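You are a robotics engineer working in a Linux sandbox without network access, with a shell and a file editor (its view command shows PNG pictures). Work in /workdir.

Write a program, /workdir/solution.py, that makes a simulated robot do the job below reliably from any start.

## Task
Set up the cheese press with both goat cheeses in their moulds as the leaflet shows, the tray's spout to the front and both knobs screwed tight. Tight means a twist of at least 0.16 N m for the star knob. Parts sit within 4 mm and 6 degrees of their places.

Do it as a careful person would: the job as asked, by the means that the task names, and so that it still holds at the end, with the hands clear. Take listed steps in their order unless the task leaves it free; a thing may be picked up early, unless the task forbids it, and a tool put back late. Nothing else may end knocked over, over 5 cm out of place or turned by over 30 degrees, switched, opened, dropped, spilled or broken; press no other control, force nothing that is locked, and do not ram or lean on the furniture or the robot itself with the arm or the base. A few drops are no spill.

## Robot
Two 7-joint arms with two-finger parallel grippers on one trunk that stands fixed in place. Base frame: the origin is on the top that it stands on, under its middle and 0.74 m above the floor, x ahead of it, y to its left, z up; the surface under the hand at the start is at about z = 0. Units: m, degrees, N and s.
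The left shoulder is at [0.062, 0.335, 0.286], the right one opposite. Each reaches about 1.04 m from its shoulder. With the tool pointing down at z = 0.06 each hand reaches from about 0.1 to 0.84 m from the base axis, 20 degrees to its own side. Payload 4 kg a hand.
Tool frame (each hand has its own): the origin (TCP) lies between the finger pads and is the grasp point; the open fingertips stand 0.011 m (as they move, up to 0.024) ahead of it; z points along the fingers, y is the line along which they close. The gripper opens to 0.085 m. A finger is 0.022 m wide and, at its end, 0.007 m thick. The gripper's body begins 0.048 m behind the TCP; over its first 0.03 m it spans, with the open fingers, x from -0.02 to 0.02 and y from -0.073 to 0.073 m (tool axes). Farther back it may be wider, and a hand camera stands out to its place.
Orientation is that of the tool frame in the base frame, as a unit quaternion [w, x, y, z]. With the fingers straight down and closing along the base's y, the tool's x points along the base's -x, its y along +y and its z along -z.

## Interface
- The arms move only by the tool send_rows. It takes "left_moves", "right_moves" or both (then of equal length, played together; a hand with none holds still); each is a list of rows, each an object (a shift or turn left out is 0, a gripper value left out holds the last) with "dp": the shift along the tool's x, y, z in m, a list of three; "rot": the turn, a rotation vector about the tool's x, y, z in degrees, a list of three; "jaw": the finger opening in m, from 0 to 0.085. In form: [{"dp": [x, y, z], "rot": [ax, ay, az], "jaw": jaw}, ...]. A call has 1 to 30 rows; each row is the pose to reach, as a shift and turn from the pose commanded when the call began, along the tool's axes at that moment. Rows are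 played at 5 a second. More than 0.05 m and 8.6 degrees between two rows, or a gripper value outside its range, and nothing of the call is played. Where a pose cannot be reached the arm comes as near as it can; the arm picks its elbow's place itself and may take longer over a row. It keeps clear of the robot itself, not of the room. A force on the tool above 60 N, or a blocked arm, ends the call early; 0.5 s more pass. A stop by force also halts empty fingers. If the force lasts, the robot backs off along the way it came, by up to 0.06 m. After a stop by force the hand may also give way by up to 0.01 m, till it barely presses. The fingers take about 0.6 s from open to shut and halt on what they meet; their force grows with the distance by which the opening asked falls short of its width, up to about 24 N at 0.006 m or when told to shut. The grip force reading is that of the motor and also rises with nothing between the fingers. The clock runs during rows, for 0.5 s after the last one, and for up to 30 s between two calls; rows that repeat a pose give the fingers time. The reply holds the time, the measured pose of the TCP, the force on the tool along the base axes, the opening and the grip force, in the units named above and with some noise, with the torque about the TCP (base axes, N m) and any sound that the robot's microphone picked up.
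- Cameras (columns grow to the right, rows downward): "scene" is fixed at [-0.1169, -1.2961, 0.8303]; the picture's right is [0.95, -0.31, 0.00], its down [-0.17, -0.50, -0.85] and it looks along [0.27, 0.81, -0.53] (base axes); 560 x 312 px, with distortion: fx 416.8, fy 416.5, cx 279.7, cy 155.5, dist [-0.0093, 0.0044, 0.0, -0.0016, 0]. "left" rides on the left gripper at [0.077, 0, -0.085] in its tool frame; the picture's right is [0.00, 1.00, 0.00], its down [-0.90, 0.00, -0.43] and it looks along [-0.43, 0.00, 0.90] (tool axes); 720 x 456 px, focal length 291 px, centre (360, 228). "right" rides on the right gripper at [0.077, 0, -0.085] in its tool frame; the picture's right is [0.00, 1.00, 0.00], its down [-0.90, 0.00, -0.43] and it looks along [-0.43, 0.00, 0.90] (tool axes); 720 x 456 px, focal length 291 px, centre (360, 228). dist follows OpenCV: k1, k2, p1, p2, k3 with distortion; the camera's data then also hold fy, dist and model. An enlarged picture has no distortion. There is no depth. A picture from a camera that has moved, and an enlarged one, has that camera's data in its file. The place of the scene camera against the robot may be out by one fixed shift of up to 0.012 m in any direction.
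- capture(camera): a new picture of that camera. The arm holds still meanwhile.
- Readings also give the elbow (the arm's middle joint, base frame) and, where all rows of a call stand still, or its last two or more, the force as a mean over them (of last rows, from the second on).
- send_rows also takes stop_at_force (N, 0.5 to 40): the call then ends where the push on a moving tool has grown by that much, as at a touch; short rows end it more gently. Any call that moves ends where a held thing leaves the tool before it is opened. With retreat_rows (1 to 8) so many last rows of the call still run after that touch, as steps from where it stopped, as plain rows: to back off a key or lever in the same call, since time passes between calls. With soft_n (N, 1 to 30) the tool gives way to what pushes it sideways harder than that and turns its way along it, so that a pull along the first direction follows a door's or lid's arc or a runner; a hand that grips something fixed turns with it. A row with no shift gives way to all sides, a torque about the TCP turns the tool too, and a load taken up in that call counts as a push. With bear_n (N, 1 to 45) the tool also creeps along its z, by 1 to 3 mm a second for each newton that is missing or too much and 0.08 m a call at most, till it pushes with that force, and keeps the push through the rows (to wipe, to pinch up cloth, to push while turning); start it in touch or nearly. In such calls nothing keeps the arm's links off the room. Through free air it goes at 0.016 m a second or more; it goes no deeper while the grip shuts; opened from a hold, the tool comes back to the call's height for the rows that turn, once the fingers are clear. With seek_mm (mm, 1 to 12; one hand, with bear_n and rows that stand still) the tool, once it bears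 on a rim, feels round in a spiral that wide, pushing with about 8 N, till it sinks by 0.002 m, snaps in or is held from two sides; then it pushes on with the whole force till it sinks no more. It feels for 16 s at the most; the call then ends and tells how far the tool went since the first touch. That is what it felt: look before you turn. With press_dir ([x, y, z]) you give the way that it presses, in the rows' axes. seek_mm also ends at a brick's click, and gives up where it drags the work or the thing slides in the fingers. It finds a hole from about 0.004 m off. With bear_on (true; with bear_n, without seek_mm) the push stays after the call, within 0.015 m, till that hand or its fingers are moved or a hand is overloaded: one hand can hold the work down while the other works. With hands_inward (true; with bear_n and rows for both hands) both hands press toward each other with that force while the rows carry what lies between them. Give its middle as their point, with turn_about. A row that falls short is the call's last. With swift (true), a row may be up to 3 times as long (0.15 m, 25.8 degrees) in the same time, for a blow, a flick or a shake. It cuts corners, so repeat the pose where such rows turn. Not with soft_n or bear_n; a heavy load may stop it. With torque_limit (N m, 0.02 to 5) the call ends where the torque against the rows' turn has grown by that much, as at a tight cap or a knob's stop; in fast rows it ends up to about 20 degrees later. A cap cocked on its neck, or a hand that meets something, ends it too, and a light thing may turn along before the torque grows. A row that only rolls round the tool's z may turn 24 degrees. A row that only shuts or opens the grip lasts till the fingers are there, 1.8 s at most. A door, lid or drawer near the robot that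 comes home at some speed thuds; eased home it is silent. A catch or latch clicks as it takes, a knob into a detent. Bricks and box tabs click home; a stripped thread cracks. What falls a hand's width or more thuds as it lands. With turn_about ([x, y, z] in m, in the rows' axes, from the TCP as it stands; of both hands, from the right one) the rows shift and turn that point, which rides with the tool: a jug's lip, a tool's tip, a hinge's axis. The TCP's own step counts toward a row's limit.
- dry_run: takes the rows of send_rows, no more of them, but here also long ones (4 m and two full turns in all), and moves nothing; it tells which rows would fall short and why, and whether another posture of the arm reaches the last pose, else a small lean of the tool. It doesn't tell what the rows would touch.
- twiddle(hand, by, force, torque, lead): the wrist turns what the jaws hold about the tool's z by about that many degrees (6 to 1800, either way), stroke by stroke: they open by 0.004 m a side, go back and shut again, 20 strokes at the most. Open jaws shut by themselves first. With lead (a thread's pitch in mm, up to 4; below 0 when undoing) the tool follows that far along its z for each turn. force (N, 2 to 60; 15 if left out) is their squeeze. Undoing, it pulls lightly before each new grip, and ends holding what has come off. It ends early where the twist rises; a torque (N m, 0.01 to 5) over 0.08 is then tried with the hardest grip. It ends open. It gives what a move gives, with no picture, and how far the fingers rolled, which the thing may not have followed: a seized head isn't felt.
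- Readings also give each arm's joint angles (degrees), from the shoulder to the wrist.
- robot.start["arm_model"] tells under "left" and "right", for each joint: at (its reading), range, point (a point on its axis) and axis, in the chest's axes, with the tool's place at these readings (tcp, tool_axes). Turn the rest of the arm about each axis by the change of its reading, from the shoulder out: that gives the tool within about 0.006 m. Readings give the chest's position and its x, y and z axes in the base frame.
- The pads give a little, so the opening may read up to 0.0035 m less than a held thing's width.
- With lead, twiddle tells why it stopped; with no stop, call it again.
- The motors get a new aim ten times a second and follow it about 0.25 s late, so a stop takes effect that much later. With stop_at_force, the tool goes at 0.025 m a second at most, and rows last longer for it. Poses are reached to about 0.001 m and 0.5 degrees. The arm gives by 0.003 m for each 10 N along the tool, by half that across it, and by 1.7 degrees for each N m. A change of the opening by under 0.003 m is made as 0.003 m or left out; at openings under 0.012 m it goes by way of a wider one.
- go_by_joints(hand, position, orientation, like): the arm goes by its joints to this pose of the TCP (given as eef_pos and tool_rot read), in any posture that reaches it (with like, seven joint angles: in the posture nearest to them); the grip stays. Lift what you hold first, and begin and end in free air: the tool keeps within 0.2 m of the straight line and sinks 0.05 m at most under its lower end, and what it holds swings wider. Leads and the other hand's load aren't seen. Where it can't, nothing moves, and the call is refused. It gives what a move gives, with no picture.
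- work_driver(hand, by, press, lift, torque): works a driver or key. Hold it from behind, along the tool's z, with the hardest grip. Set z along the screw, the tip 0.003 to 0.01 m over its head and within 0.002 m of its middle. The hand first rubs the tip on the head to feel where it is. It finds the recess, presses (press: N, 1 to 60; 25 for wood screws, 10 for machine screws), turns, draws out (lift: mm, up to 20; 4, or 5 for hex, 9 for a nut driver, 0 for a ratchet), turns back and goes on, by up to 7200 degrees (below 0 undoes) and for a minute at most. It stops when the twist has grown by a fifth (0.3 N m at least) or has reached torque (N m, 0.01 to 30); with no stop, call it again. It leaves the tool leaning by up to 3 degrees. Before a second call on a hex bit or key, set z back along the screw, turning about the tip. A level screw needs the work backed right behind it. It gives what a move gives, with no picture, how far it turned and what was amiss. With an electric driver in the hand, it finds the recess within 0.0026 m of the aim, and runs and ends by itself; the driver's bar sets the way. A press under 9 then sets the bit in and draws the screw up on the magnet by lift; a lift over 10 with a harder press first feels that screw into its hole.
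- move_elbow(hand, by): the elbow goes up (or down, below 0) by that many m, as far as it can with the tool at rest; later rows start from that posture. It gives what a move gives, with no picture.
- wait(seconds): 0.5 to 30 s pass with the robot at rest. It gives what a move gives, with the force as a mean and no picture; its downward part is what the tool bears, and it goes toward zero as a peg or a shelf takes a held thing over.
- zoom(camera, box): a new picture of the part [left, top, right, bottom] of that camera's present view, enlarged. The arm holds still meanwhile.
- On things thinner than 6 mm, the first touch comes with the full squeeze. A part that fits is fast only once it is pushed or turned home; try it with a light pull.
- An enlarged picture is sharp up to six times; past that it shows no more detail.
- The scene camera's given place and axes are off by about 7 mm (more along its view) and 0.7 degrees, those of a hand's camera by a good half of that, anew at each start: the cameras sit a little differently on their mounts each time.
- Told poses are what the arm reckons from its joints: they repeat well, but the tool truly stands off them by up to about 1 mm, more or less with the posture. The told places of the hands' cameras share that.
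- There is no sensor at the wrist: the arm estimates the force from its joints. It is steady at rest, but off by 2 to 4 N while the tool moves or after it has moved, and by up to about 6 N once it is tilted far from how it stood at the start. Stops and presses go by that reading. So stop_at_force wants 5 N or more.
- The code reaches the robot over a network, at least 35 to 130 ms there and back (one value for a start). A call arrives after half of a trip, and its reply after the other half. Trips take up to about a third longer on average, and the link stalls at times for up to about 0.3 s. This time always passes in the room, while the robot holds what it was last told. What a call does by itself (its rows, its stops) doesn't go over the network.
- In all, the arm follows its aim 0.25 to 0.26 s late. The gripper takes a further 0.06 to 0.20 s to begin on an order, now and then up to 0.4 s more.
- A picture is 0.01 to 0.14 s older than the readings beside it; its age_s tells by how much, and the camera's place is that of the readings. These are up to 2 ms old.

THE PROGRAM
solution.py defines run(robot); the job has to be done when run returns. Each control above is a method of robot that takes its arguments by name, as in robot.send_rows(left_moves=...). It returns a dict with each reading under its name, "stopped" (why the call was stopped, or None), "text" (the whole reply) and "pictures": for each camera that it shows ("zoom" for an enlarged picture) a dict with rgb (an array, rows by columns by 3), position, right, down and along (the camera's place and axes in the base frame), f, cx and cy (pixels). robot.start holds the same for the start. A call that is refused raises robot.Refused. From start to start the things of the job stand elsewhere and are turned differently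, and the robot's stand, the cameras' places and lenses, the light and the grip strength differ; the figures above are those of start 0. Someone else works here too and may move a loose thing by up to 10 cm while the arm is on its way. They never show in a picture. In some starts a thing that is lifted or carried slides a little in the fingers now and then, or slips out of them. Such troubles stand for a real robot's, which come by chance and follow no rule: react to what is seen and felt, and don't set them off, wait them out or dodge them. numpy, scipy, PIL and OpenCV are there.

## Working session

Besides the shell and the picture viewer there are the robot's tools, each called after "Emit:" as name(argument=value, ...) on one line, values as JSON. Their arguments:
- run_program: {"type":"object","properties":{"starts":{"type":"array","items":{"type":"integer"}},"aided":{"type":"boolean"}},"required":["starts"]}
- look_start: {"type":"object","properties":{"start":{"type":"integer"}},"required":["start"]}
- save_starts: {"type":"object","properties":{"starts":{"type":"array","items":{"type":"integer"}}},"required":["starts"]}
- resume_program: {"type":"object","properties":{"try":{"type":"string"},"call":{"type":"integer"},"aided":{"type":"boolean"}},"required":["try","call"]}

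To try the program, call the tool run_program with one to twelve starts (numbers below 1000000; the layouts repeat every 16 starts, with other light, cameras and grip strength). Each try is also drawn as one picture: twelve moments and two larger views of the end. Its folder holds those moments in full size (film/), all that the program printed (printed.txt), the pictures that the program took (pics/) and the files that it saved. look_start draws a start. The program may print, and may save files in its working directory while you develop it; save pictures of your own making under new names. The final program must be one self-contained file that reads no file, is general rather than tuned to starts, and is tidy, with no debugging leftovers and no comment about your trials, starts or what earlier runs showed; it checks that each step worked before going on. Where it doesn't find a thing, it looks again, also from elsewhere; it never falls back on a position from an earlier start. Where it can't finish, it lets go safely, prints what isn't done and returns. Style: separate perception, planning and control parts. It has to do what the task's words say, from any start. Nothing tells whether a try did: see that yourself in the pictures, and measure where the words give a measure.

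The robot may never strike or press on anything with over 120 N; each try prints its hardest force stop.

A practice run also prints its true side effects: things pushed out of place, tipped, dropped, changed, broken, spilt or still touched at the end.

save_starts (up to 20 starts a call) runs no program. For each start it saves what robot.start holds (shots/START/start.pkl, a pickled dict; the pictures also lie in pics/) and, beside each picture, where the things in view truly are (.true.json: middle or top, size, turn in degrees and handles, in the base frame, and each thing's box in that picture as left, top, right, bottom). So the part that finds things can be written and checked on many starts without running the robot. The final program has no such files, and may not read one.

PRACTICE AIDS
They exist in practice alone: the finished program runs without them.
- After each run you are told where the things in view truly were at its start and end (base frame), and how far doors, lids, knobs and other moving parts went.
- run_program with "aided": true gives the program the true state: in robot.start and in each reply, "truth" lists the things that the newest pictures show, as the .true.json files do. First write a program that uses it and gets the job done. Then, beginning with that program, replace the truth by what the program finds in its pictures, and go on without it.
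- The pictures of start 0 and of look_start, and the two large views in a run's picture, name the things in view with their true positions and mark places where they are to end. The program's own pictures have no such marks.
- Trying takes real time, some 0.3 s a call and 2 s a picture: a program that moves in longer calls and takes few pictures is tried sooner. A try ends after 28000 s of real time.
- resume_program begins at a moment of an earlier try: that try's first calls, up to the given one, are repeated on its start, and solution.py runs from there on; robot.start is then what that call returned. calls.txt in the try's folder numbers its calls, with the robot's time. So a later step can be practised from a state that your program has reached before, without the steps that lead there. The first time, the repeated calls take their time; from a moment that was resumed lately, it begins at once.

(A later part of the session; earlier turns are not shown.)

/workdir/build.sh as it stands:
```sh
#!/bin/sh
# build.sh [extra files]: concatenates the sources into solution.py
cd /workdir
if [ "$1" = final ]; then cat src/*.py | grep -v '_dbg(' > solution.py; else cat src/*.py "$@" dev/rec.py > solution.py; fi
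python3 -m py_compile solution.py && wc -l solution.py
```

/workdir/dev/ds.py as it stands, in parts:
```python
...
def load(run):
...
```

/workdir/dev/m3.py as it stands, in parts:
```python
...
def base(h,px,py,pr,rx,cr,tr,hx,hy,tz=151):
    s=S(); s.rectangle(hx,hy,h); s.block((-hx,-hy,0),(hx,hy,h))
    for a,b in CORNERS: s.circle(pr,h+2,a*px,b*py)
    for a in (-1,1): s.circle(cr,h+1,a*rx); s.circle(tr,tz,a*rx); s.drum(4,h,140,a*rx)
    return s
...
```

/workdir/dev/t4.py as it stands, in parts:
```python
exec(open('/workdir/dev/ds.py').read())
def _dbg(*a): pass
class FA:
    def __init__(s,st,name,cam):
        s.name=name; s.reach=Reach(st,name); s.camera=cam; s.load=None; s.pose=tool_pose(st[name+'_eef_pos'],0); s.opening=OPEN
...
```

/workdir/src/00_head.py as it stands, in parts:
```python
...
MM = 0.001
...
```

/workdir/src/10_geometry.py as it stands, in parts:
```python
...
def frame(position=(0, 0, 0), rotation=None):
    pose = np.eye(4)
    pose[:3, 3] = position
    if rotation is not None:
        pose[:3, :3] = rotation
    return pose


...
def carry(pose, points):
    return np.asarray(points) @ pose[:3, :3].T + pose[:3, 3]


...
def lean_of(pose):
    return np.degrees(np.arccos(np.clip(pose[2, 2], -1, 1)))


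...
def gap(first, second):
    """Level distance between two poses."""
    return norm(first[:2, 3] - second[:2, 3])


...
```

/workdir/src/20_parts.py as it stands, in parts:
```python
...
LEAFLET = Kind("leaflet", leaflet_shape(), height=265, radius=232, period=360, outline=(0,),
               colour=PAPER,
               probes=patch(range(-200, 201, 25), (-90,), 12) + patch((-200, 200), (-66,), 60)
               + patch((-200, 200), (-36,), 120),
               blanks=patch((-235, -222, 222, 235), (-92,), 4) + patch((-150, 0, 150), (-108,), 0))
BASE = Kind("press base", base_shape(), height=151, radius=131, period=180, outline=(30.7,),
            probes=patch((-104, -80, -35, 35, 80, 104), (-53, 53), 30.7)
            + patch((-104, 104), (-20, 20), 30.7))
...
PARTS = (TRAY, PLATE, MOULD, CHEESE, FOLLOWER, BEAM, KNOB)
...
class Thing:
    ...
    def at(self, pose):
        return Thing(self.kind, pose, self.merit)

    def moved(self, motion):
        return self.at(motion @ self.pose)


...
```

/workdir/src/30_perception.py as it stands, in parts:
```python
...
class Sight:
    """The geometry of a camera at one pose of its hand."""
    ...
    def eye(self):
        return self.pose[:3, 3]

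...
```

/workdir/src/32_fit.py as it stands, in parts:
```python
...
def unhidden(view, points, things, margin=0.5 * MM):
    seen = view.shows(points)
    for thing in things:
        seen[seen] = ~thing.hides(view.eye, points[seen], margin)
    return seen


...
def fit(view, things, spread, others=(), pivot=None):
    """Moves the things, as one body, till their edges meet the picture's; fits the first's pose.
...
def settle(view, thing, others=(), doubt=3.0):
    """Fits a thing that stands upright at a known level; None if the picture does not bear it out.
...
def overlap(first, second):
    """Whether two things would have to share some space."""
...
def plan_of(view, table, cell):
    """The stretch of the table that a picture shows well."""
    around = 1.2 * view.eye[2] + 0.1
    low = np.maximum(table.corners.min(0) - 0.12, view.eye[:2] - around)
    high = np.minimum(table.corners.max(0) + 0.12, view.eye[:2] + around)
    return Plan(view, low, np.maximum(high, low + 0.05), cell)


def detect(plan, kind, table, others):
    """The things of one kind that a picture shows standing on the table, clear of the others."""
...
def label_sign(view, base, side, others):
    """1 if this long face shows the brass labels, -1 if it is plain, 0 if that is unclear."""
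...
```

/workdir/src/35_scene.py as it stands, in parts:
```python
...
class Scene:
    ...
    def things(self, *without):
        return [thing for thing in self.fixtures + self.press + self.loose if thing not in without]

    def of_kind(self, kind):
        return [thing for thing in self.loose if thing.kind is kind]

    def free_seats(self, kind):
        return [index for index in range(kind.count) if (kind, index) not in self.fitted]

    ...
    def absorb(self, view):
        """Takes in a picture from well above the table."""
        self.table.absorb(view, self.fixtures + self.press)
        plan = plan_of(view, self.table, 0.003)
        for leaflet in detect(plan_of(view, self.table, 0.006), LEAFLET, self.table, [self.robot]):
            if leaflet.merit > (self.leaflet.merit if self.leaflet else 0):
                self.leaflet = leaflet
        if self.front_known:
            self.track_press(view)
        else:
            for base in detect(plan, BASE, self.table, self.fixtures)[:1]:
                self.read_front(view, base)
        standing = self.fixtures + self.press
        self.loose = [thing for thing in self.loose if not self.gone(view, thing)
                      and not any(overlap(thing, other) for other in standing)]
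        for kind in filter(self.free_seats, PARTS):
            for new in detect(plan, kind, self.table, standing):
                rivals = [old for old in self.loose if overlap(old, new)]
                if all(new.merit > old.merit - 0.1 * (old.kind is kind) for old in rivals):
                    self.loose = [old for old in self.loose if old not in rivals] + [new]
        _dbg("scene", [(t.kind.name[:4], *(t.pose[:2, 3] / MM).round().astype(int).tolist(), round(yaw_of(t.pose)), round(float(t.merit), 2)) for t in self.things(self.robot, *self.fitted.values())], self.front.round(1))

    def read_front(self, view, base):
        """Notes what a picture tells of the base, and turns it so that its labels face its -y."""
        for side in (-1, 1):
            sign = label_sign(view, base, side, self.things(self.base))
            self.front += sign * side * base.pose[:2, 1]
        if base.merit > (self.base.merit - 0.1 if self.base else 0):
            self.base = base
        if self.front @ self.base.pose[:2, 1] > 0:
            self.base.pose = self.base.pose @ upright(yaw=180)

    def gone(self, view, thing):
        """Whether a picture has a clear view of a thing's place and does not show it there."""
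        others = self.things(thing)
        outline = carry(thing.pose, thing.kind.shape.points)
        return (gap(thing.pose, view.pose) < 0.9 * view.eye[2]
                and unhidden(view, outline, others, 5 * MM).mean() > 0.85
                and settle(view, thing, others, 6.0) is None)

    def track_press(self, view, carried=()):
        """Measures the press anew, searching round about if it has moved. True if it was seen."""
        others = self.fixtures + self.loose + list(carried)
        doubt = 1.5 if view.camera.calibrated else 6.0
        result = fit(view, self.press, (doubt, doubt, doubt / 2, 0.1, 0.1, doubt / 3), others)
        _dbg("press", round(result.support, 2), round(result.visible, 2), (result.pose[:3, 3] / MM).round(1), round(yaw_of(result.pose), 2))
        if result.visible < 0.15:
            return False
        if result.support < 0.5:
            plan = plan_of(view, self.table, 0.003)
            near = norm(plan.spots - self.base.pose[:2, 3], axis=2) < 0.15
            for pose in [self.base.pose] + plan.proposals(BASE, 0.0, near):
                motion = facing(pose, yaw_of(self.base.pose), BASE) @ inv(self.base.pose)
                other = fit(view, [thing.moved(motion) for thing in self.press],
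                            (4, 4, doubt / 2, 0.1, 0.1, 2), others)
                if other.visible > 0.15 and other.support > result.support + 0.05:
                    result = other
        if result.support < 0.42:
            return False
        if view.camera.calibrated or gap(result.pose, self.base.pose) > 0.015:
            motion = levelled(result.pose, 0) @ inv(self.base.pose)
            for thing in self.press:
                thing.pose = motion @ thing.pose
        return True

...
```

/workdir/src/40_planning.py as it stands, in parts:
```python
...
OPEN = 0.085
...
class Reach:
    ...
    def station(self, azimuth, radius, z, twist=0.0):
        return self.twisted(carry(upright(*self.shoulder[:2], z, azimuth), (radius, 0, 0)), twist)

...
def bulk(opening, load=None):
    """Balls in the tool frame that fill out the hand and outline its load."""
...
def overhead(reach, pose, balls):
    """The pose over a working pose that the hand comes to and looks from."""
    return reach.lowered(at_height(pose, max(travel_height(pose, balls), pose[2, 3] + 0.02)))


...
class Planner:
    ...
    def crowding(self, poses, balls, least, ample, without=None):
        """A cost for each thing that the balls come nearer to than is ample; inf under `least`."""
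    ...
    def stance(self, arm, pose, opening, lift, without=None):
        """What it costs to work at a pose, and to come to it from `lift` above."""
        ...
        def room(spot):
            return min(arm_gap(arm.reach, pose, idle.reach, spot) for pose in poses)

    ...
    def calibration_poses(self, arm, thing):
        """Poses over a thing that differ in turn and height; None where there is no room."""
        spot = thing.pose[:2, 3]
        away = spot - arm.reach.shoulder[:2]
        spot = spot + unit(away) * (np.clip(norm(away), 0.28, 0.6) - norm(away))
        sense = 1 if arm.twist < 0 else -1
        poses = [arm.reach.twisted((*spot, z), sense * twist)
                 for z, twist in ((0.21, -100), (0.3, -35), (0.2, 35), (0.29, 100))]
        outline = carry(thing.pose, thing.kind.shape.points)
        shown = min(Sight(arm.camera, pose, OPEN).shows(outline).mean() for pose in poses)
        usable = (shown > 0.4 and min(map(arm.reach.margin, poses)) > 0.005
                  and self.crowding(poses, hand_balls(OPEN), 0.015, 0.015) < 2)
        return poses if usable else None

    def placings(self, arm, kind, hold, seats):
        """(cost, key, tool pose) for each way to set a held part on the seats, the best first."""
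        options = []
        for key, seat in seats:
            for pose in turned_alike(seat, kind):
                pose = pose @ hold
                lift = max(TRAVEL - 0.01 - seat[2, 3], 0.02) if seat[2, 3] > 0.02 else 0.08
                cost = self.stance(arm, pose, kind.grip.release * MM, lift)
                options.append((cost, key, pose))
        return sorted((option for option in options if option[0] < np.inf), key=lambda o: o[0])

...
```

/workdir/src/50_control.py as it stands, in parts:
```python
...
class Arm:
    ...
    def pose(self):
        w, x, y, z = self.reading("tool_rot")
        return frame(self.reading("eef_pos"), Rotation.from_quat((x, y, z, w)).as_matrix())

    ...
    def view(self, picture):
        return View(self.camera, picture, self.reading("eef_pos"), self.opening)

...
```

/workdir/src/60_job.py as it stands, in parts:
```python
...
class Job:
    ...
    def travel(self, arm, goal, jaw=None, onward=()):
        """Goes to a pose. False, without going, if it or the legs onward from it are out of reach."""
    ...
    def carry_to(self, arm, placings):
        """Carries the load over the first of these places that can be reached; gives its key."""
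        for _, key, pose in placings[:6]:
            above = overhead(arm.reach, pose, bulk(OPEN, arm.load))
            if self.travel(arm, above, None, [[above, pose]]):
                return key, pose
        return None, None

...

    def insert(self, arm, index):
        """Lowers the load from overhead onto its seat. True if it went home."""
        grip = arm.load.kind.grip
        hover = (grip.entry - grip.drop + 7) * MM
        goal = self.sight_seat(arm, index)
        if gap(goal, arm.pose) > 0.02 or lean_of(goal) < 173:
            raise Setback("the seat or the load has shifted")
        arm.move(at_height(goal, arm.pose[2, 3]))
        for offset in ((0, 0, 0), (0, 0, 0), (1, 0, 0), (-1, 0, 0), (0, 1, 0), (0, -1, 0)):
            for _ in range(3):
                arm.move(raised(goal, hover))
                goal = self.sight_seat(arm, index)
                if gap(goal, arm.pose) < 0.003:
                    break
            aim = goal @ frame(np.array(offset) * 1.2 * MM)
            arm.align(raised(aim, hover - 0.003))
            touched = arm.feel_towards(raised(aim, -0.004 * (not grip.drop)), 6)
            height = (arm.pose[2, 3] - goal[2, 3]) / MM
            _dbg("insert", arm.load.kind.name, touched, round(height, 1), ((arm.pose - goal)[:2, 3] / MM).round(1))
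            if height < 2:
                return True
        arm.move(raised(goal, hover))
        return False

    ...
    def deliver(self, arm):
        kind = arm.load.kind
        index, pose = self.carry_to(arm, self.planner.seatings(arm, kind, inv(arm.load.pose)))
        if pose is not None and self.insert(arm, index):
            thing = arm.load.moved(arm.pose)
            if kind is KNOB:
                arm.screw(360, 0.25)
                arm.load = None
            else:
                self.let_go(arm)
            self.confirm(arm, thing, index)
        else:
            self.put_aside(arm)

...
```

Emit:
run_program(starts=[0,1,3,10])

```text
start 0: the program ran to its end; ended at 122 s after 63 calls; force stops 0; side effects: press tray is still touched; picture: runs/012_start0/film.png
truly, at the start (base frame, m): press base middle [0.321, -0.188, 0.076], turned 87.0 degrees; whey tray middle [0.406, 0.039, 0.009], turned -100.0 degrees; drain plate middle [0.495, -0.209, 0.014], turned -12.0 degrees; cheese mould middle [0.209, 0.083, 0.028], turned 110.0 degrees; fresh goat cheese middle [0.186, -0.569, 0.027], turned -97.0 degrees; wooden follower middle [0.384, -0.409, 0.022], turned 27.0 degrees; cheese mould middle [0.289, 0.177, 0.028], turned -61.0 degrees; fresh goat cheese middle [0.3, -0.602, 0.027], turned -97.0 degrees; wooden follower middle [0.506, -0.45, 0.022], turned 32.0 degrees; press beam middle [0.127, -0.19, 0.009], turned -144.0 degrees; star knob middle [0.286, -0.401, 0.009], turned 161.0 degrees; star knob middle [0.202, -0.454, 0.009], turned -115.0 degrees; leaflet middle [0.612, 0.147, 0.133], turned -87.0 degrees
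truly, at the end (base frame, m): press base middle [0.321, -0.188, 0.076], turned 87.0 degrees; whey tray middle [0.338, -0.191, 0.187], turned 87.0 degrees; drain plate middle [0.495, -0.209, 0.014], turned -12.0 degrees; cheese mould middle [0.209, 0.083, 0.028], turned 110.0 degrees; fresh goat cheese middle [0.186, -0.569, 0.027], turned -97.0 degrees; wooden follower middle [0.384, -0.409, 0.022], turned 27.0 degrees; cheese mould middle [0.289, 0.177, 0.028], turned -61.0 degrees; fresh goat cheese middle [0.3, -0.602, 0.027], turned -97.0 degrees; wooden follower middle [0.506, -0.45, 0.022], turned 32.0 degrees; press beam middle [0.127, -0.19, 0.009], turned -144.0 degrees; star knob middle [0.286, -0.401, 0.009], turned 161.0 degrees; star knob middle [0.202, -0.454, 0.009], turned -115.0 degrees; leaflet middle [0.612, 0.147, 0.133], turned -87.0 degrees
the press is not in view
the press is not in view
the press is not in view
the press is not in view
the press is not in view
the press is not in view
the press is not in view
Not done: a tray could not be fitted

start 1: the program ran to its end; ended at 83 s after 48 calls; force stops 0; side effects: press tray is still touched; picture: runs/012_start1/film.png
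truly, at the start (base frame, m): press base middle [0.361, 0.196, 0.076], turned -132.0 degrees; whey tray middle [0.586, 0.309, 0.009], turned 107.0 degrees; drain plate middle [0.456, 0.509, 0.014], turned -58.0 degrees; cheese mould middle [0.642, 0.538, 0.028], turned -128.0 degrees; fresh goat cheese middle [0.195, -0.101, 0.027], turned -70.0 degrees; wooden follower middle [0.083, 0.049, 0.022], turned -18.0 degrees; cheese mould middle [0.772, 0.365, 0.028], turned -124.0 degrees; fresh goat cheese middle [0.247, -0.181, 0.027], turned -136.0 degrees; wooden follower middle [0.509, 0.039, 0.022], turned 178.0 degrees; press beam middle [0.253, 0.34, 0.009], turned -171.0 degrees; star knob middle [0.251, 0.01, 0.009], turned 140.0 degrees; star knob middle [0.165, 0.012, 0.009], turned 60.0 degrees; small cheese board middle [0.215, -0.149, 0.005], turned -136.0 degrees
truly, at the end (base frame, m): press base middle [0.361, 0.196, 0.076], turned -132.0 degrees; whey tray middle [0.349, 0.206, 0.187], turned -132.0 degrees; drain plate middle [0.456, 0.509, 0.014], turned -58.0 degrees; cheese mould middle [0.642, 0.538, 0.028], turned -128.0 degrees; fresh goat cheese middle [0.195, -0.101, 0.027], turned -70.0 degrees; wooden follower middle [0.083, 0.049, 0.022], turned -18.0 degrees; cheese mould middle [0.772, 0.365, 0.028], turned -124.0 degrees; fresh goat cheese middle [0.247, -0.181, 0.027], turned -136.0 degrees; wooden follower middle [0.509, 0.039, 0.022], turned 178.0 degrees; press beam middle [0.253, 0.34, 0.009], turned -171.0 degrees; star knob middle [0.251, 0.01, 0.009], turned 140.0 degrees; star knob middle [0.165, 0.012, 0.009], turned 60.0 degrees; small cheese board middle [0.215, -0.149, 0.005], turned -136.0 degrees
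the press is not in view
the press is not in view
the press is not in view
the press is not in view
the press is not in view
the press is not in view
the press is not in view
Not done: a tray could not be fitted

start 3: the program ran to its end; ended at 112 s after 56 calls; force stops 0; side effects: press tray is still touched; picture: runs/012_start3/film.png
truly, at the start (base frame, m): press base middle [0.409, -0.125, 0.076], turned -93.0 degrees; whey tray middle [0.448, 0.111, 0.009], turned -83.0 degrees; drain plate middle [0.189, -0.046, 0.014], turned -22.0 degrees; cheese mould middle [0.312, 0.103, 0.028], turned -124.0 degrees; fresh goat cheese middle [0.274, -0.543, 0.027], turned -98.0 degrees; wooden follower middle [0.537, -0.122, 0.022], turned 63.0 degrees; cheese mould middle [0.319, 0.212, 0.028], turned -97.0 degrees; fresh goat cheese middle [0.363, -0.555, 0.027], turned -98.0 degrees; wooden follower middle [0.602, -0.361, 0.022], turned 134.0 degrees; press beam middle [0.224, -0.257, 0.009], turned 110.0 degrees; star knob middle [0.453, -0.297, 0.009], turned -59.0 degrees; star knob middle [0.465, -0.43, 0.009], turned -125.0 degrees; leaflet middle [0.684, 0.16, 0.133], turned -81.0 degrees; small cheese board middle [0.318, -0.549, 0.005], turned -98.0 degrees
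truly, at the end (base frame, m): press base middle [0.409, -0.125, 0.076], turned -93.0 degrees; whey tray middle [0.393, -0.123, 0.186], turned -93.0 degrees; drain plate middle [0.189, -0.046, 0.014], turned -22.0 degrees; cheese mould middle [0.312, 0.103, 0.028], turned -124.0 degrees; fresh goat cheese middle [0.274, -0.543, 0.027], turned -98.0 degrees; wooden follower middle [0.537, -0.122, 0.022], turned 63.0 degrees; cheese mould middle [0.319, 0.212, 0.028], turned -97.0 degrees; fresh goat cheese middle [0.363, -0.555, 0.027], turned -98.0 degrees; wooden follower middle [0.602, -0.361, 0.022], turned 134.0 degrees; press beam middle [0.224, -0.257, 0.009], turned 110.0 degrees; star knob middle [0.453, -0.297, 0.009], turned -59.0 degrees; star knob middle [0.465, -0.43, 0.009], turned -125.0 degrees; leaflet middle [0.684, 0.16, 0.133], turned -81.0 degrees
the press is not in view
the press is not in view
the press is not in view
the press is not in view
the press is not in view
the press is not in view
the press is not in view
Not done: a tray could not be fitted

start 10: the program ran to its end; ended at 120 s after 65 calls; force stops 0; side effects: press tray is still touched; picture: runs/012_start10/film.png
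truly, at the start (base frame, m): press base middle [0.571, -0.203, 0.076], turned 179.0 degrees; whey tray middle [0.494, -0.008, 0.009], turned 76.0 degrees; drain plate middle [0.225, 0.171, 0.014], turned 119.0 degrees; cheese mould middle [0.343, 0.201, 0.028], turned -80.0 degrees; fresh goat cheese middle [0.308, -0.546, 0.027], turned 29.0 degrees; wooden follower middle [0.31, -0.369, 0.022], turned -164.0 degrees; cheese mould middle [0.457, 0.247, 0.028], turned -36.0 degrees; fresh goat cheese middle [0.38, -0.593, 0.027], turned -112.0 degrees; wooden follower middle [0.569, -0.374, 0.022], turned -159.0 degrees; press beam middle [0.251, -0.042, 0.009], turned -26.0 degrees; star knob middle [0.272, -0.241, 0.009], turned 42.0 degrees; star knob middle [0.406, -0.375, 0.009], turned -104.0 degrees; leaflet middle [0.697, 0.161, 0.133], turned -86.0 degrees
truly, at the end (base frame, m): press base middle [0.571, -0.203, 0.076], turned 179.0 degrees; whey tray middle [0.569, -0.187, 0.187], turned 179.0 degrees; drain plate middle [0.225, 0.171, 0.014], turned 119.0 degrees; cheese mould middle [0.343, 0.201, 0.028], turned -80.0 degrees; fresh goat cheese middle [0.308, -0.546, 0.027], turned 29.0 degrees; wooden follower middle [0.31, -0.369, 0.022], turned -164.0 degrees; cheese mould middle [0.457, 0.247, 0.028], turned -36.0 degrees; fresh goat cheese middle [0.38, -0.593, 0.027], turned -112.0 degrees; wooden follower middle [0.569, -0.374, 0.022], turned -159.0 degrees; press beam middle [0.251, -0.042, 0.009], turned -26.0 degrees; star knob middle [0.272, -0.241, 0.009], turned 42.0 degrees; star knob middle [0.406, -0.375, 0.009], turned -104.0 degrees; leaflet middle [0.697, 0.161, 0.133], turned -86.0 degrees
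the tray is no longer there
the press is not in view
the press is not in view
the press is not in view
the press is not in view
the press is not in view
the press is not in view
Not done: a tray could not be fitted
```

```bash
cd /workdir; cut -c1-330 runs/012_start0/log.txt | head -75; for s in 1 3 10; do echo == $s; grep "#" runs/012_start$s/log.txt | grep -v "# scene" | cut -c1-200 | head -24; done
```

```text
   # scene [('leaf', 603, 152, -88, 0.63), ('tray', 414, 35, -100, 0.65), ('drai', 484, -216, 168, 0.69)] [0. 0.]
   # scene [('leaf', 603, 152, -88, 0.63), ('pres', 321, -192, 87, 0.72), ('tray', 419, 30, -99, 0.78), ('drai', 491, -211, 169, 0.68), ('chee', 301, -604, 0, 0.53), ('foll', 384, -408, 0, 0.75), ('foll', 504, -447, 0, 0.7)] [0. 0.]
1 t=0.0 real=38 dry_run r n=8  every row is in reach
2 t=12.2 real=50 send_rows r n=17  p=[367.4, -553.7, 359.9] F=[1.1, 0.0, -1.3] T=-0.01 w=0.0852 g=0.1 j=[-80, 17, -58, 85, 14, 86, 106]
3 t=12.2 real=52 capture r n=0 
   # scene [('leaf', 603, 152, -88, 0.63), ('pres', 321, -192, 87, 0.72), ('tray', 419, 30, -99, 0.78), ('drai', 491, -211, 169, 0.68), ('chee', 300, -603, 0, 0.75), ('chee', 187, -570, 0, 0.74), ('foll', 383, -410, 0, 0.81), ('foll', 504, -449, 0, 0.72), ('knob', 206, -455, 5, 0.77), ('knob', 287, -403, 42, 0.77)] [0. 0.]
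4 t=12.2 real=70 dry_run l n=8  every row is in reach
5 t=19.7 real=79 send_rows l n=13  p=[212.7, 120.8, 360.4] F=[-1.4, 1.8, -0.4] T=-0.12 w=0.0852 g=0.0 j=[20, -8, -28, 103, -4, 84, 127]
6 t=19.7 real=80 capture l n=0 
   # scene [('leaf', 603, 152, -88, 0.63), ('pres', 313, -198, 87, 0.79), ('tray', 419, 30, -99, 0.78), ('drai', 491, -211, 169, 0.68), ('chee', 300, -603, 0, 0.75), ('chee', 187, -570, 0, 0.74), ('foll', 383, -410, 0, 0.81), ('knob', 206, -455, 5, 0.77), ('knob', 287, -403, 42, 0.77), ('moul', 202, 80, 0, 0.69), ('moul', 285, 1
7 t=19.7 real=103 dry_run r n=8  every row is in reach
8 t=29.0 real=116 send_rows r n=16  p=[527.7, -310.7, 209.0] F=[-0.3, -0.9, -0.6] T=-0.07 w=0.0852 g=0.0 j=[-27, 35, -47, 89, 26, 68, 37]
9 t=29.0 real=117 capture r n=0 
   # labels -1 0.0 0.06 0.23 0.37
   # scene [('leaf', 603, 152, -88, 0.63), ('pres', 313, -198, 87, 0.79), ('tray', 419, 30, -99, 0.78), ('chee', 300, -603, 0, 0.75), ('chee', 187, -570, 0, 0.74), ('knob', 206, -455, 5, 0.77), ('knob', 287, -403, 42, 0.77), ('moul', 202, 80, 0, 0.69), ('moul', 285, 175, 0, 0.67), ('beam', 116, -198, 36, 0.74), ('drai', 495, -20
10 t=29.0 real=136 dry_run r n=8  every row is in reach
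11 t=37.3 real=149 send_rows r n=17  p=[528.1, -310.7, 210.4] F=[0.4, 2.0, 0.0] T=-0.11 w=0.0852 g=0.0 j=[-14, 29, -25, 90, 13, 64, -42]
12 t=37.3 real=150 capture r n=0 
   # labels -1 0.16 0.31 0.35 0.42
   # scene [('leaf', 603, 152, -88, 0.63), ('pres', 330, -195, 87, 0.75), ('tray', 419, 30, -99, 0.78), ('chee', 300, -603, 0, 0.75), ('knob', 206, -455, 5, 0.77), ('knob', 287, -403, 42, 0.77), ('moul', 202, 80, 0, 0.69), ('moul', 285, 175, 0, 0.67), ('beam', 116, -198, 36, 0.74), ('drai', 497, -215, 169, 0.67), ('chee', 183, -
13 t=37.3 real=166 dry_run r n=8  every row is in reach
14 t=45.5 real=180 send_rows r n=17  p=[544.3, -304.9, 210.2] F=[0.6, -0.1, 0.0] T=-0.3 w=0.0852 g=0.0 j=[-25, 36, -46, 86, 27, 70, 37]
15 t=45.5 real=181 capture r n=0 
   # labels -1 -0.01 0.07 0.25 0.39
   # scene [('leaf', 603, 152, -88, 0.63), ('pres', 330, -195, 87, 0.75), ('tray', 419, 30, -99, 0.78), ('chee', 300, -603, 0, 0.75), ('knob', 206, -455, 5, 0.77), ('knob', 287, -403, 42, 0.77), ('moul', 202, 80, 0, 0.69), ('moul', 285, 175, 0, 0.67), ('beam', 116, -198, 36, 0.74), ('chee', 183, -574, 0, 0.72), ('foll', 390, -40
16 t=45.5 real=201 dry_run r n=8  every row is in reach
17 t=53.8 real=214 send_rows r n=16  p=[545.2, -304.6, 210.6] F=[0.9, -0.1, -1.4] T=-0.08 w=0.0852 g=0.0 j=[-12, 31, -24, 86, 14, 66, -41]
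18 t=53.8 real=215 capture r n=0 
   # labels -1 0.17 0.32 0.36 0.41
   # scene [('leaf', 603, 152, -88, 0.63), ('pres', 330, -194, 87, 0.75), ('tray', 419, 30, -99, 0.78), ('chee', 300, -603, 0, 0.75), ('knob', 206, -455, 5, 0.77), ('knob', 287, -403, 42, 0.77), ('moul', 202, 80, 0, 0.69), ('moul', 285, 175, 0, 0.67), ('beam', 116, -198, 36, 0.74), ('foll', 390, -409, 0, 0.84), ('drai', 501, -21
19 t=53.8 real=227 dry_run r n=8  every row is in reach
20 t=59.8 real=237 send_rows r n=11  p=[330.0, -194.2, 210.0] F=[2.6, 1.3, -0.3] T=-0.03 w=0.0852 g=0.2 j=[8, 8, -21, 119, 3, 54, -104]
21 t=59.8 real=239 capture r n=0 
22 t=62.7 real=248 send_rows r n=11  p=[330.7, -194.4, 299.6] F=[0.6, 0.5, -1.9] T=-0.15 w=0.0852 g=0.0 j=[3, 1, -24, 107, 0, 72, -35]
23 t=62.7 real=250 capture r n=0 
24 t=65.8 real=259 send_rows r n=12  p=[329.4, -195.0, 199.4] F=[1.2, -0.5, -0.1] T=-0.08 w=0.0852 g=0.1 j=[-2, 10, -32, 120, 7, 52, 27]
25 t=65.8 real=260 capture r n=0 
26 t=68.8 real=268 send_rows r n=11  p=[330.3, -193.9, 291.0] F=[0.7, -0.6, 0.1] T=-0.05 w=0.0852 g=0.0 j=[-10, 2, -38, 108, 2, 70, 99]
27 t=68.8 real=270 capture r n=0 
   # press 0.87 1.0 [ 321.8 -188.7   -7.7] 87.39
   # scene [('leaf', 603, 152, -88, 0.63), ('pres', 330, -194, 87, 0.75), ('chee', 300, -603, 0, 0.75), ('moul', 202, 80, 0, 0.69), ('foll', 390, -409, 0, 0.84), ('drai', 501, -214, 169, 0.63), ('foll', 510, -448, 0, 0.8), ('tray', 421, 29, -99, 0.81), ('moul', 292, 163, 0, 0.67), ('chee', 187, -574, 0, 0.76), ('beam', 133, -192
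   # calibrated press base 4 [ 2.59  3.57 -6.77 -0.06 -0.27 -0.29  5.13  9.4   0.26  0.04 -0.08 -0.08
 -0.01  0.05  0.   -0.1  -0.07  0.1   0.07  0.09 -0.01] 0.24590037341592821
   # press 0.28 1.0 [ 3.307e+02 -1.896e+02  1.000e-01] 87.72
   # scene [('leaf', 603, 152, -88, 0.63), ('pres', 321, -189, 88, 0.75), ('chee', 300, -603, 0, 0.75), ('foll', 390, -409, 0, 0.84), ('drai', 501, -214, 169, 0.63), ('foll', 510, -448, 0, 0.8), ('tray', 420, 35, -99, 0.82), ('moul', 209, 78, 0, 0.71), ('moul', 287, 173, 0, 0.68), ('chee', 190, -570, 0, 0.78), ('beam', 127, -192
28 t=79.4 real=314 send_rows l n=3  p=[212.6, 120.2, 420.1] F=[-0.8, 1.2, -1.9] T=-0.16 w=0.0852 g=0.1 j=[20, -8, -27, 92, -4, 95, 127]
29 t=85.8 real=336 send_rows l n=29  p=[303.3, 418.9, 421.3] F=[-2.1, -0.9, 0.3] T=0.16 w=0.0852 g=0.0 j=[-21, -8, -1, 92, 0, 95, 0]
30 t=85.8 real=340 dry_run r n=17  every row is in reach
31 t=89.3 real=351 send_rows r n=14  p=[416.7, 9.5, 188.8] F=[0.4, 0.0, 0.4] T=-0.1 w=0.0852 g=0.0 j=[30, 33, -22, 87, 13, 63, 27]
32 t=89.3 real=353 capture r n=0 
   # press 0.84 0.6 [ 322.6 -189.9   -0.7] 87.6
   # scene [('leaf', 603, 152, -88, 0.63), ('pres', 323, -190, 88, 0.75), ('chee', 300, -603, 0, 0.75), ('foll', 390, -409, 0, 0.84), ('foll', 510, -448, 0, 0.8), ('moul', 287, 173, 0, 0.68), ('chee', 190, -570, 0, 0.78), ('beam', 127, -192, 36, 0.9), ('knob', 288, -402, 42, 0.84), ('knob', 204, -456, 5, 0.79), ('tray', 422, 36,
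33 t=94.1 real=372 send_rows r n=7  p=[417.4, 9.7, 41.9] F=[-0.2, 0.3, 0.0] T=-0.12 w=0.0852 g=0.0 j=[33, 45, -17, 95, 18, 42, 22]
34 t=94.1 real=374 capture r n=0 
   # settle tray 0.78 [422.2  35.8   0. ] -99.2 [-0.   0.1]
35 t=95.3 real=377 send_rows r n=2  p=[418.8, 10.5, 42.3] F=[-0.4, 0.6, -0.8] T=-0.15 w=0.0852 g=0.0 j=[33, 45, -17, 96, 18, 42, 21]
36 t=97.7 real=384 send_rows r n=9 {'stop_at_force': 8} p=[417.2, 9.2, 17.2] F=[-0.1, -1.5, 0.4] T=-0.18 w=0.0852 g=0.1 j=[33, 48, -16, 96, 19, 39, 22]
37 t=98.7 real=387 send_rows r n=2  p=[418.0, 10.6, 17.7] F=[0.4, -1.7, -0.3] T=-0.15 w=0.0852 g=0.0 j=[33, 48, -16, 96, 19, 39, 22]
38 t=99.7 real=390 send_rows r n=2  p=[418.2, 9.9, 16.7] F=[0.1, -1.3, -0.1] T=-0.13 w=0.0852 g=0.2 j=[33, 48, -16, 96, 19, 39, 21]
39 t=101.1 real=397 send_rows r n=2  p=[418.2, 9.8, 16.8] F=[0.1, -0.6, 0.0] T=-0.15 w=0.078 g=22.3 j=[33, 48, -16, 96, 19, 39, 21]
40 t=102.3 real=402 send_rows r n=3  p=[417.9, 10.1, 41.9] F=[1.5, -0.7, -3.3] T=-0.25 w=0.078 g=21.8 j=[33, 45, -17, 96, 18, 42, 22]
41 t=102.3 real=403 capture r n=0 
   # held tray [np.float64(0.72), np.float64(0.73), np.float64(0.72)] 0.79 1.0 [-0.18 -0.05  0.2 ] [-0.04 -0.05 -0.21]
42 t=102.3 real=405 dry_run r n=9  every row is in reach
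43 t=104.7 real=413 send_rows r n=7  p=[418.3, 9.7, 196.1] F=[-0.7, -0.5, -1.9] T=-0.17 w=0.078 g=22.5 j=[30, 32, -22, 86, 13, 64, 26]
44 t=110.9 real=444 send_rows r n=28  p=[323.5, -163.1, 194.0] F=[-0.2, 1.6, -2.1] T=-0.15 w=0.078 g=22.6 j=[45, 9, 15, 120, -3, 51, -121]
45 t=110.9 real=446 capture r n=0 
   # held tray [np.float64(0.69), np.float64(0.69), np.float64(0.67)] 0.82 1.0 [-0.1   0.05  0.24] [ 0.02 -0.01 -0.02]
   # press 0.0 0.0 [ 322.6 -189.9    0. ] 87.6
   # SETBACK the press is not in view
46 t=110.9 real=448 dry_run r n=9  every row is in reach
47 t=112.6 real=454 send_rows r n=4  p=[324.1, -164.1, 195.4] F=[-0.6, 1.4, -2.8] T=-0.24 w=0.078 g=22.2 j=[45, 9, 15, 120, -3, 51, -121]
48 t=112.6 real=455 capture r n=0 
   # held tray [np.float64(0.69), np.float64(0.69), np.float64(0.69)] 0.79 1.0 [ 0.21  0.   -0.1 ] [ 0.11 -0.06 -0.02]
   # press 0.0 0.0 [ 322.6 -189.9    0. ] 87.6
== 1
   # labels 1 0.22 0.28 0.33 0.28
   # labels 1 0.19 0.27 0.29 0.29
   # press 0.84 1.0 [358.8 199.   -3.5] -131.84
   # calibrated press base 4 [ 1.51  0.04 -3.82 -0.01  0.28  0.08 -1.71  0.42 -0.1   0.03  0.01 -0.08
   # press 0.85 1.0 [360.9 196.    0. ] -131.81
   # press 0.84 0.53 [ 3.613e+02  1.951e+02 -2.000e-01] -131.87
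   # settle tray 0.78 [570.7 303.6   0. ] 107.0 [0.8 0.1]
   # held tray [np.float64(0.76), np.float64(0.76), np.float64(0.75)] 0.86 1.0 [ 0.13 -0.31  0.37] [ 0.15 -0.13 -0.11]
   # held tray [np.float64(0.7), np.float64(0.7), np.float64(0.7)] 0.86 1.0 [ 0.13 -0.02 -0.02] [-0.17 -0.03 -0.08]
   # press 0.0 0.0 [361.3 195.1   0. ] -131.87
   # SETBACK the press is not in view
   # held tray [np.float64(0.72), np.float64(0.71), np.float64(0.71)] 0.86 1.0 [-0.01  0.   -0.  ] [-0.04  0.01 -0.02]
   # press 0.0 0.0 [361.3 195.1   0. ] -131.87
   # SETBACK the press is not in view
   # held tray [np.float64(0.7), np.float64(0.7), np.float64(0.7)] 0.86 1.0 [ 0.01 -0.    0.02] [ 0.02 -0.03  0.01]
   # press 0.0 0.0 [361.3 195.1   0. ] -131.87
   # SETBACK the press is not in view
   # held tray [np.float64(0.71), np.float64(0.71), np.float64(0.71)] 0.86 1.0 [-0. -0. -0.] [-0.    0.01  0.  ]
   # press 0.0 0.0 [361.3 195.1   0. ] -131.87
   # SETBACK the press is not in view
   # held tray [np.float64(0.71), np.float64(0.71), np.float64(0.71)] 0.86 1.0 [-0.   -0.01 -0.01] [-0.02  0.   -0.  ]
   # press 0.0 0.0 [361.3 195.1   0. ] -131.87
   # SETBACK the press is not in view
   # held tray [np.float64(0.71), np.float64(0.7), np.float64(0.7)] 0.86 1.0 [0.   0.01 0.01] [-0.   -0.03 -0.01]
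== 3
   # labels 1 0.24 0.36 0.38 0.26
   # labels -1 -0.06 -0.04 -0.02 0.53
   # press 0.85 1.0 [ 402.8 -128.1   -2.6] -92.94
   # calibrated press base 4 [ 5.67 -2.58 -4.77  0.18 -0.17 -0.14 -4.65 -1.71  0.17  0.16  0.15  0.03
   # press 0.86 1.0 [ 4.091e+02 -1.250e+02  2.000e-01] -92.87
   # press 0.82 0.79 [ 4.093e+02 -1.245e+02  3.000e-01] -92.87
   # settle tray 0.77 [464.2 113.3   0. ] -83.1 [ 0.3 -0.1]
   # held tray [np.float64(0.69), np.float64(0.69), np.float64(0.69)] 0.95 1.0 [-0.24 -0.14 -0.08] [ 0.26 -0.01  0.38]
   # held tray [np.float64(0.73), np.float64(0.73), np.float64(0.73)] 0.94 1.0 [ 0.04 -0.03  0.08] [ 0.15 -0.1  -0.03]
   # press 0.96 0.03 [ 4.09e+02 -1.25e+02 -2.00e-01] -92.75
   # SETBACK the press is not in view
   # held tray [np.float64(0.74), np.float64(0.74), np.float64(0.74)] 0.94 1.0 [ 0.   -0.01  0.01] [ 0.06 -0.01  0.01]
   # press 0.0 0.0 [ 409.3 -124.5    0. ] -92.87
   # SETBACK the press is not in view
   # held tray [np.float64(0.73), np.float64(0.74), np.float64(0.74)] 0.94 1.0 [0.   0.03 0.03] [-0.   -0.04 -0.02]
   # press 0.96 0.03 [ 4.090e+02 -1.249e+02 -1.000e-01] -92.79
   # SETBACK the press is not in view
   # held tray [np.float64(0.73), np.float64(0.73), np.float64(0.73)] 0.94 1.0 [-0.01 -0.04 -0.02] [0.01 0.03 0.01]
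   # press 0.0 0.0 [ 409.3 -124.5    0. ] -92.87
   # SETBACK the press is not in view
   # held tray [np.float64(0.74), np.float64(0.74), np.float64(0.74)] 0.94 1.0 [-0.01  0.03  0.03] [-0.   -0.02 -0.01]
   # press 0.97 0.03 [ 4.090e+02 -1.251e+02 -1.000e-01] -92.8
   # SETBACK the press is not in view
   # held tray [np.float64(0.73), np.float64(0.73), np.float64(0.73)] 0.94 1.0 [0.01 0.   0.  ] [ 0.02 -0.01  0.  ]
== 10
   # labels -1 0.3 0.32 0.37 0.3
   # labels 1 -0.01 -0.0 0.0 0.36
   # press 0.83 1.0 [ 570.5 -202.    -2.9] 178.22
   # calibrated press base 4 [ 0.19  1.35 -2.77  0.06  0.33  0.19  4.83 -1.34 -0.18  0.06 -0.09  0.04
   # press 0.83 1.0 [ 5.699e+02 -2.045e+02  1.000e-01] 178.11
   # press 0.8 0.76 [ 568.8 -205.3    0. ] 178.11
   # press 0.93 0.06 [ 5.681e+02 -2.049e+02 -2.000e-01] 178.06
   # SETBACK the tray is no longer there
   # press 0.94 0.06 [ 5.683e+02 -2.052e+02 -1.000e-01] 178.1
   # press 0.0 0.0 [ 568.8 -205.3    0. ] 178.11
   # settle tray 0.75 [490.3  66.4   0. ] 75.7 [0.2 0.3]
   # held tray [np.float64(0.68), np.float64(0.68), np.float64(0.68)] 0.79 1.0 [-0.14  0.02 -0.02] [ 0.4  -0.36 -0.18]
   # held tray [np.float64(0.78), np.float64(0.78), np.float64(0.79)] 0.79 0.83 [-0.19  0.12  0.27] [-0.14  0.06 -0.04]
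   # press 0.0 0.0 [ 568.8 -205.3    0. ] 178.11
   # SETBACK the press is not in view
   # held tray [np.float64(0.78), np.float64(0.79), np.float64(0.79)] 0.79 0.83 [-0.04  0.    0.  ] [-0.07  0.02 -0.01]
   # press 0.0 0.0 [ 568.8 -205.3    0. ] 178.11
   # SETBACK the press is not in view
   # held tray [np.float64(0.78), np.float64(0.78), np.float64(0.78)] 0.79 0.83 [-0.01 -0.    0.02] [-0.01 -0.01  0.01]
   # press 0.0 0.0 [ 568.8 -205.3    0. ] 178.11
   # SETBACK the press is not in view
   # held tray [np.float64(0.79), np.float64(0.79), np.float64(0.79)] 0.8 0.9 [ 0.01  0.01 -0.  ] [ 0.02  0.   -0.01]
   # press 0.0 0.0 [ 568.8 -205.3    0. ] 178.11
   # SETBACK the press is not in view
```

```bash
cd /workdir; python3 - <<'E'
p='src/35_scene.py'; s=open(p).read()
a=s.index('        standing = self.fixtures + self.press\n'); b=s.index('        _dbg("scene"')
s=s[:a]+'''        standing = self.fixtures + self.press
        self.loose = [thing for thing in (self.review(view, thing) for thing in self.loose)
                      if thing and not any(overlap(thing, other) for other in standing)]
        for kind in PARTS:
            if sum(thing.merit > 0.6 for thing in self.of_kind(kind)) < len(self.free_seats(kind)):
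                for new in detect(plan, kind, self.table, standing):
                    rivals = [old for old in self.loose if overlap(old, new)]
                    if all(new.merit > old.merit for old in rivals):
                        self.loose = [old for old in self.loose if old not in rivals] + [new]
'''+s[b:]
a=s.index('    def gone('); b=s.index('    def track_press')
s=s[:a]+'''    def review(self, view, thing):
        """A loose part as a picture with a clear view of it shows it; None if it has gone."""
        others = self.things(thing)
        outline = carry(thing.pose, thing.kind.shape.points)
        if (gap(thing.pose, view.pose) > 0.9 * view.eye[2]
                or unhidden(view, outline, others, 3 * MM).mean() < 0.75):
            return thing
        return settle(view, thing, others, 6.0)

'''+s[b:]
s=s.replace('''        for leaflet in detect(plan_of(view, self.table, 0.006), LEAFLET, self.table, [self.robot]):
            if leaflet.merit > (self.leaflet.merit if self.leaflet else 0):
                self.leaflet = leaflet
''','''        for leaflet in detect(plan_of(view, self.table, 0.006), LEAFLET, self.table, [self.robot]):
            if leaflet.merit > (self.leaflet.merit if self.leaflet else 0):
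                self.leaflet = leaflet
''')
s=s.replace('''        for side in (-1, 1):
            sign = label_sign(view, base, side, self.things(self.base))
''','''        others = self.things(self.base)
        seen = base.at(fit(view, [base], (3, 3, 6, 0.6, 0.6, 0.5), others).pose)
        for side in (-1, 1):
            sign = label_sign(view, seen, side, others)
''')
open(p,'w').write(s)

p='src/40_planning.py'; s=open(p).read()
a=s.index('        spot = thing.pose[:2, 3]\n        away'); b=s.index('        outline = carry(thing.pose, thing.kind.shape.points)\n        shown = min(')
s=s[:a]+'''        x, y = thing.pose[:2, 3] - arm.reach.shoulder[:2]
        radius, sense = np.clip(np.hypot(x, y), 0.28, 0.6), 1 if arm.twist < 0 else -1
        poses = [arm.reach.station(np.degrees(np.arctan2(y, x) + sense * aside / radius), radius, z,
                                   sense * twist)
                 for aside, z, twist in ((0, 0.21, -100), (0.1, 0.3, -30), (-0.08, 0.2, 30),
                                         (0, 0.29, 100))]
'''+s[b:]
s=s.replace('''"""Poses over a thing that differ in turn and height; None where there is no room."""''','''"""Poses over a thing that differ in turn, height and place; None if there is no room."""''')
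s=s.replace('''    def placings(self''','''    def sighting(self, arm, pose):
        """A pose over this one, or beside that, from which the base shows past the load."""
        balls = bulk(OPEN, arm.load)
        above = overhead(arm.reach, pose, balls)
        outline = carry(self.scene.base.pose, BASE.shape.points)

        def merit(pose):
            sight = Sight(arm.camera, pose, arm.opening)
            shown = unhidden(sight, outline, [arm.load.moved(pose)]).mean()
            return (min(shown, 0.3) - 0.5 * gap(pose, above) - 0.1 * gap(pose, arm.pose)
                    - 0.1 * self.stance(arm, pose, OPEN, 0) - 0.1 * self.crowding([pose], balls, 0, 0.02))

        shifts = [(0, 0, 0), (-0.08, 0, 0), (0, -0.11, 0), (0, 0.11, 0), (0, -0.16, 0), (0, 0.16, 0)]
        return max((above @ frame(shift) for shift in shifts), key=merit)

    def placings(self''')
open(p,'w').write(s)

p='src/60_job.py'; s=open(p).read()
s=s.replace('''            if self.travel(arm, above, None, [[above, pose]]):
''','''            halt = above if key is None else self.planner.sighting(arm, pose)
            if self.travel(arm, halt, None, [[halt, above], [above, pose]]):
''')
s=s.replace('''    def insert(self, arm, index):''','''    def insert(self, arm, index, planned):''').replace("if gap(goal, arm.pose) > 0.02 or lean_of(goal) < 173:","if gap(goal, planned) > 0.02 or lean_of(goal) < 173:").replace("self.insert(arm, index):","self.insert(arm, index, pose):")
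open(p,'w').write(s)
p='dev/rec.py'; s=open(p).read()
s=s.replace("def _dbg(*a):\n    print('   #', *a,","def _dbg(*a):\n    np.set_printoptions(precision=2, suppress=True, linewidth=300, legacy='1.25')\n    print('   #', *a,")
open(p,'w').write(s)
E
./build.sh; python3 dev/t4.py | cut -c1-40
```

```text
1867 solution.py
0 8s face191 lcal1 rcal1 tr:r2.6 pl:r1.0
1 8s face241 lcal1 rcal1 tr:l2.5 pl:l0.9
2 7s face302 lcal1 rcal1 tr:r2.2 pl:r1.9
3 6s face212 lcal1 rcal1 tr:l2.2 pl:r0.9
4 7s face245 lcal0 rcal1 tr:r2.4 pl:r1.7
5 6s face196 lcal1 rcal1 tr:r2.5 pl:l0.9
6 6s face285 lcal1 rcal1 tr:l2.3 pl:l0.8
7 6s face156 lcal1 rcal1 tr:l2.9 pl:l2.3
8 7s face286 lcal1 rcal1 tr:l2.9 pl:l0.8
9 6s face201 lcal1 rcal1 tr:r2.6 pl:l0.8
10 6s face232 lcal0 rcal1 tr:r3.3 pl:r2.
11 6s face294 lcal1 rcal1 tr:l2.4 pl:l1.
12 6s face231 lcal1 rcal1 tr:l2.2 pl:r2.
13 7s face174 lcal0 rcal1 tr:r2.4 pl:r1.
14 8s face154 lcal1 rcal1 tr:l2.2 pl:l0.
15 7s face208 lcal1 rcal1 tr:l2.2 pl:l1.
```

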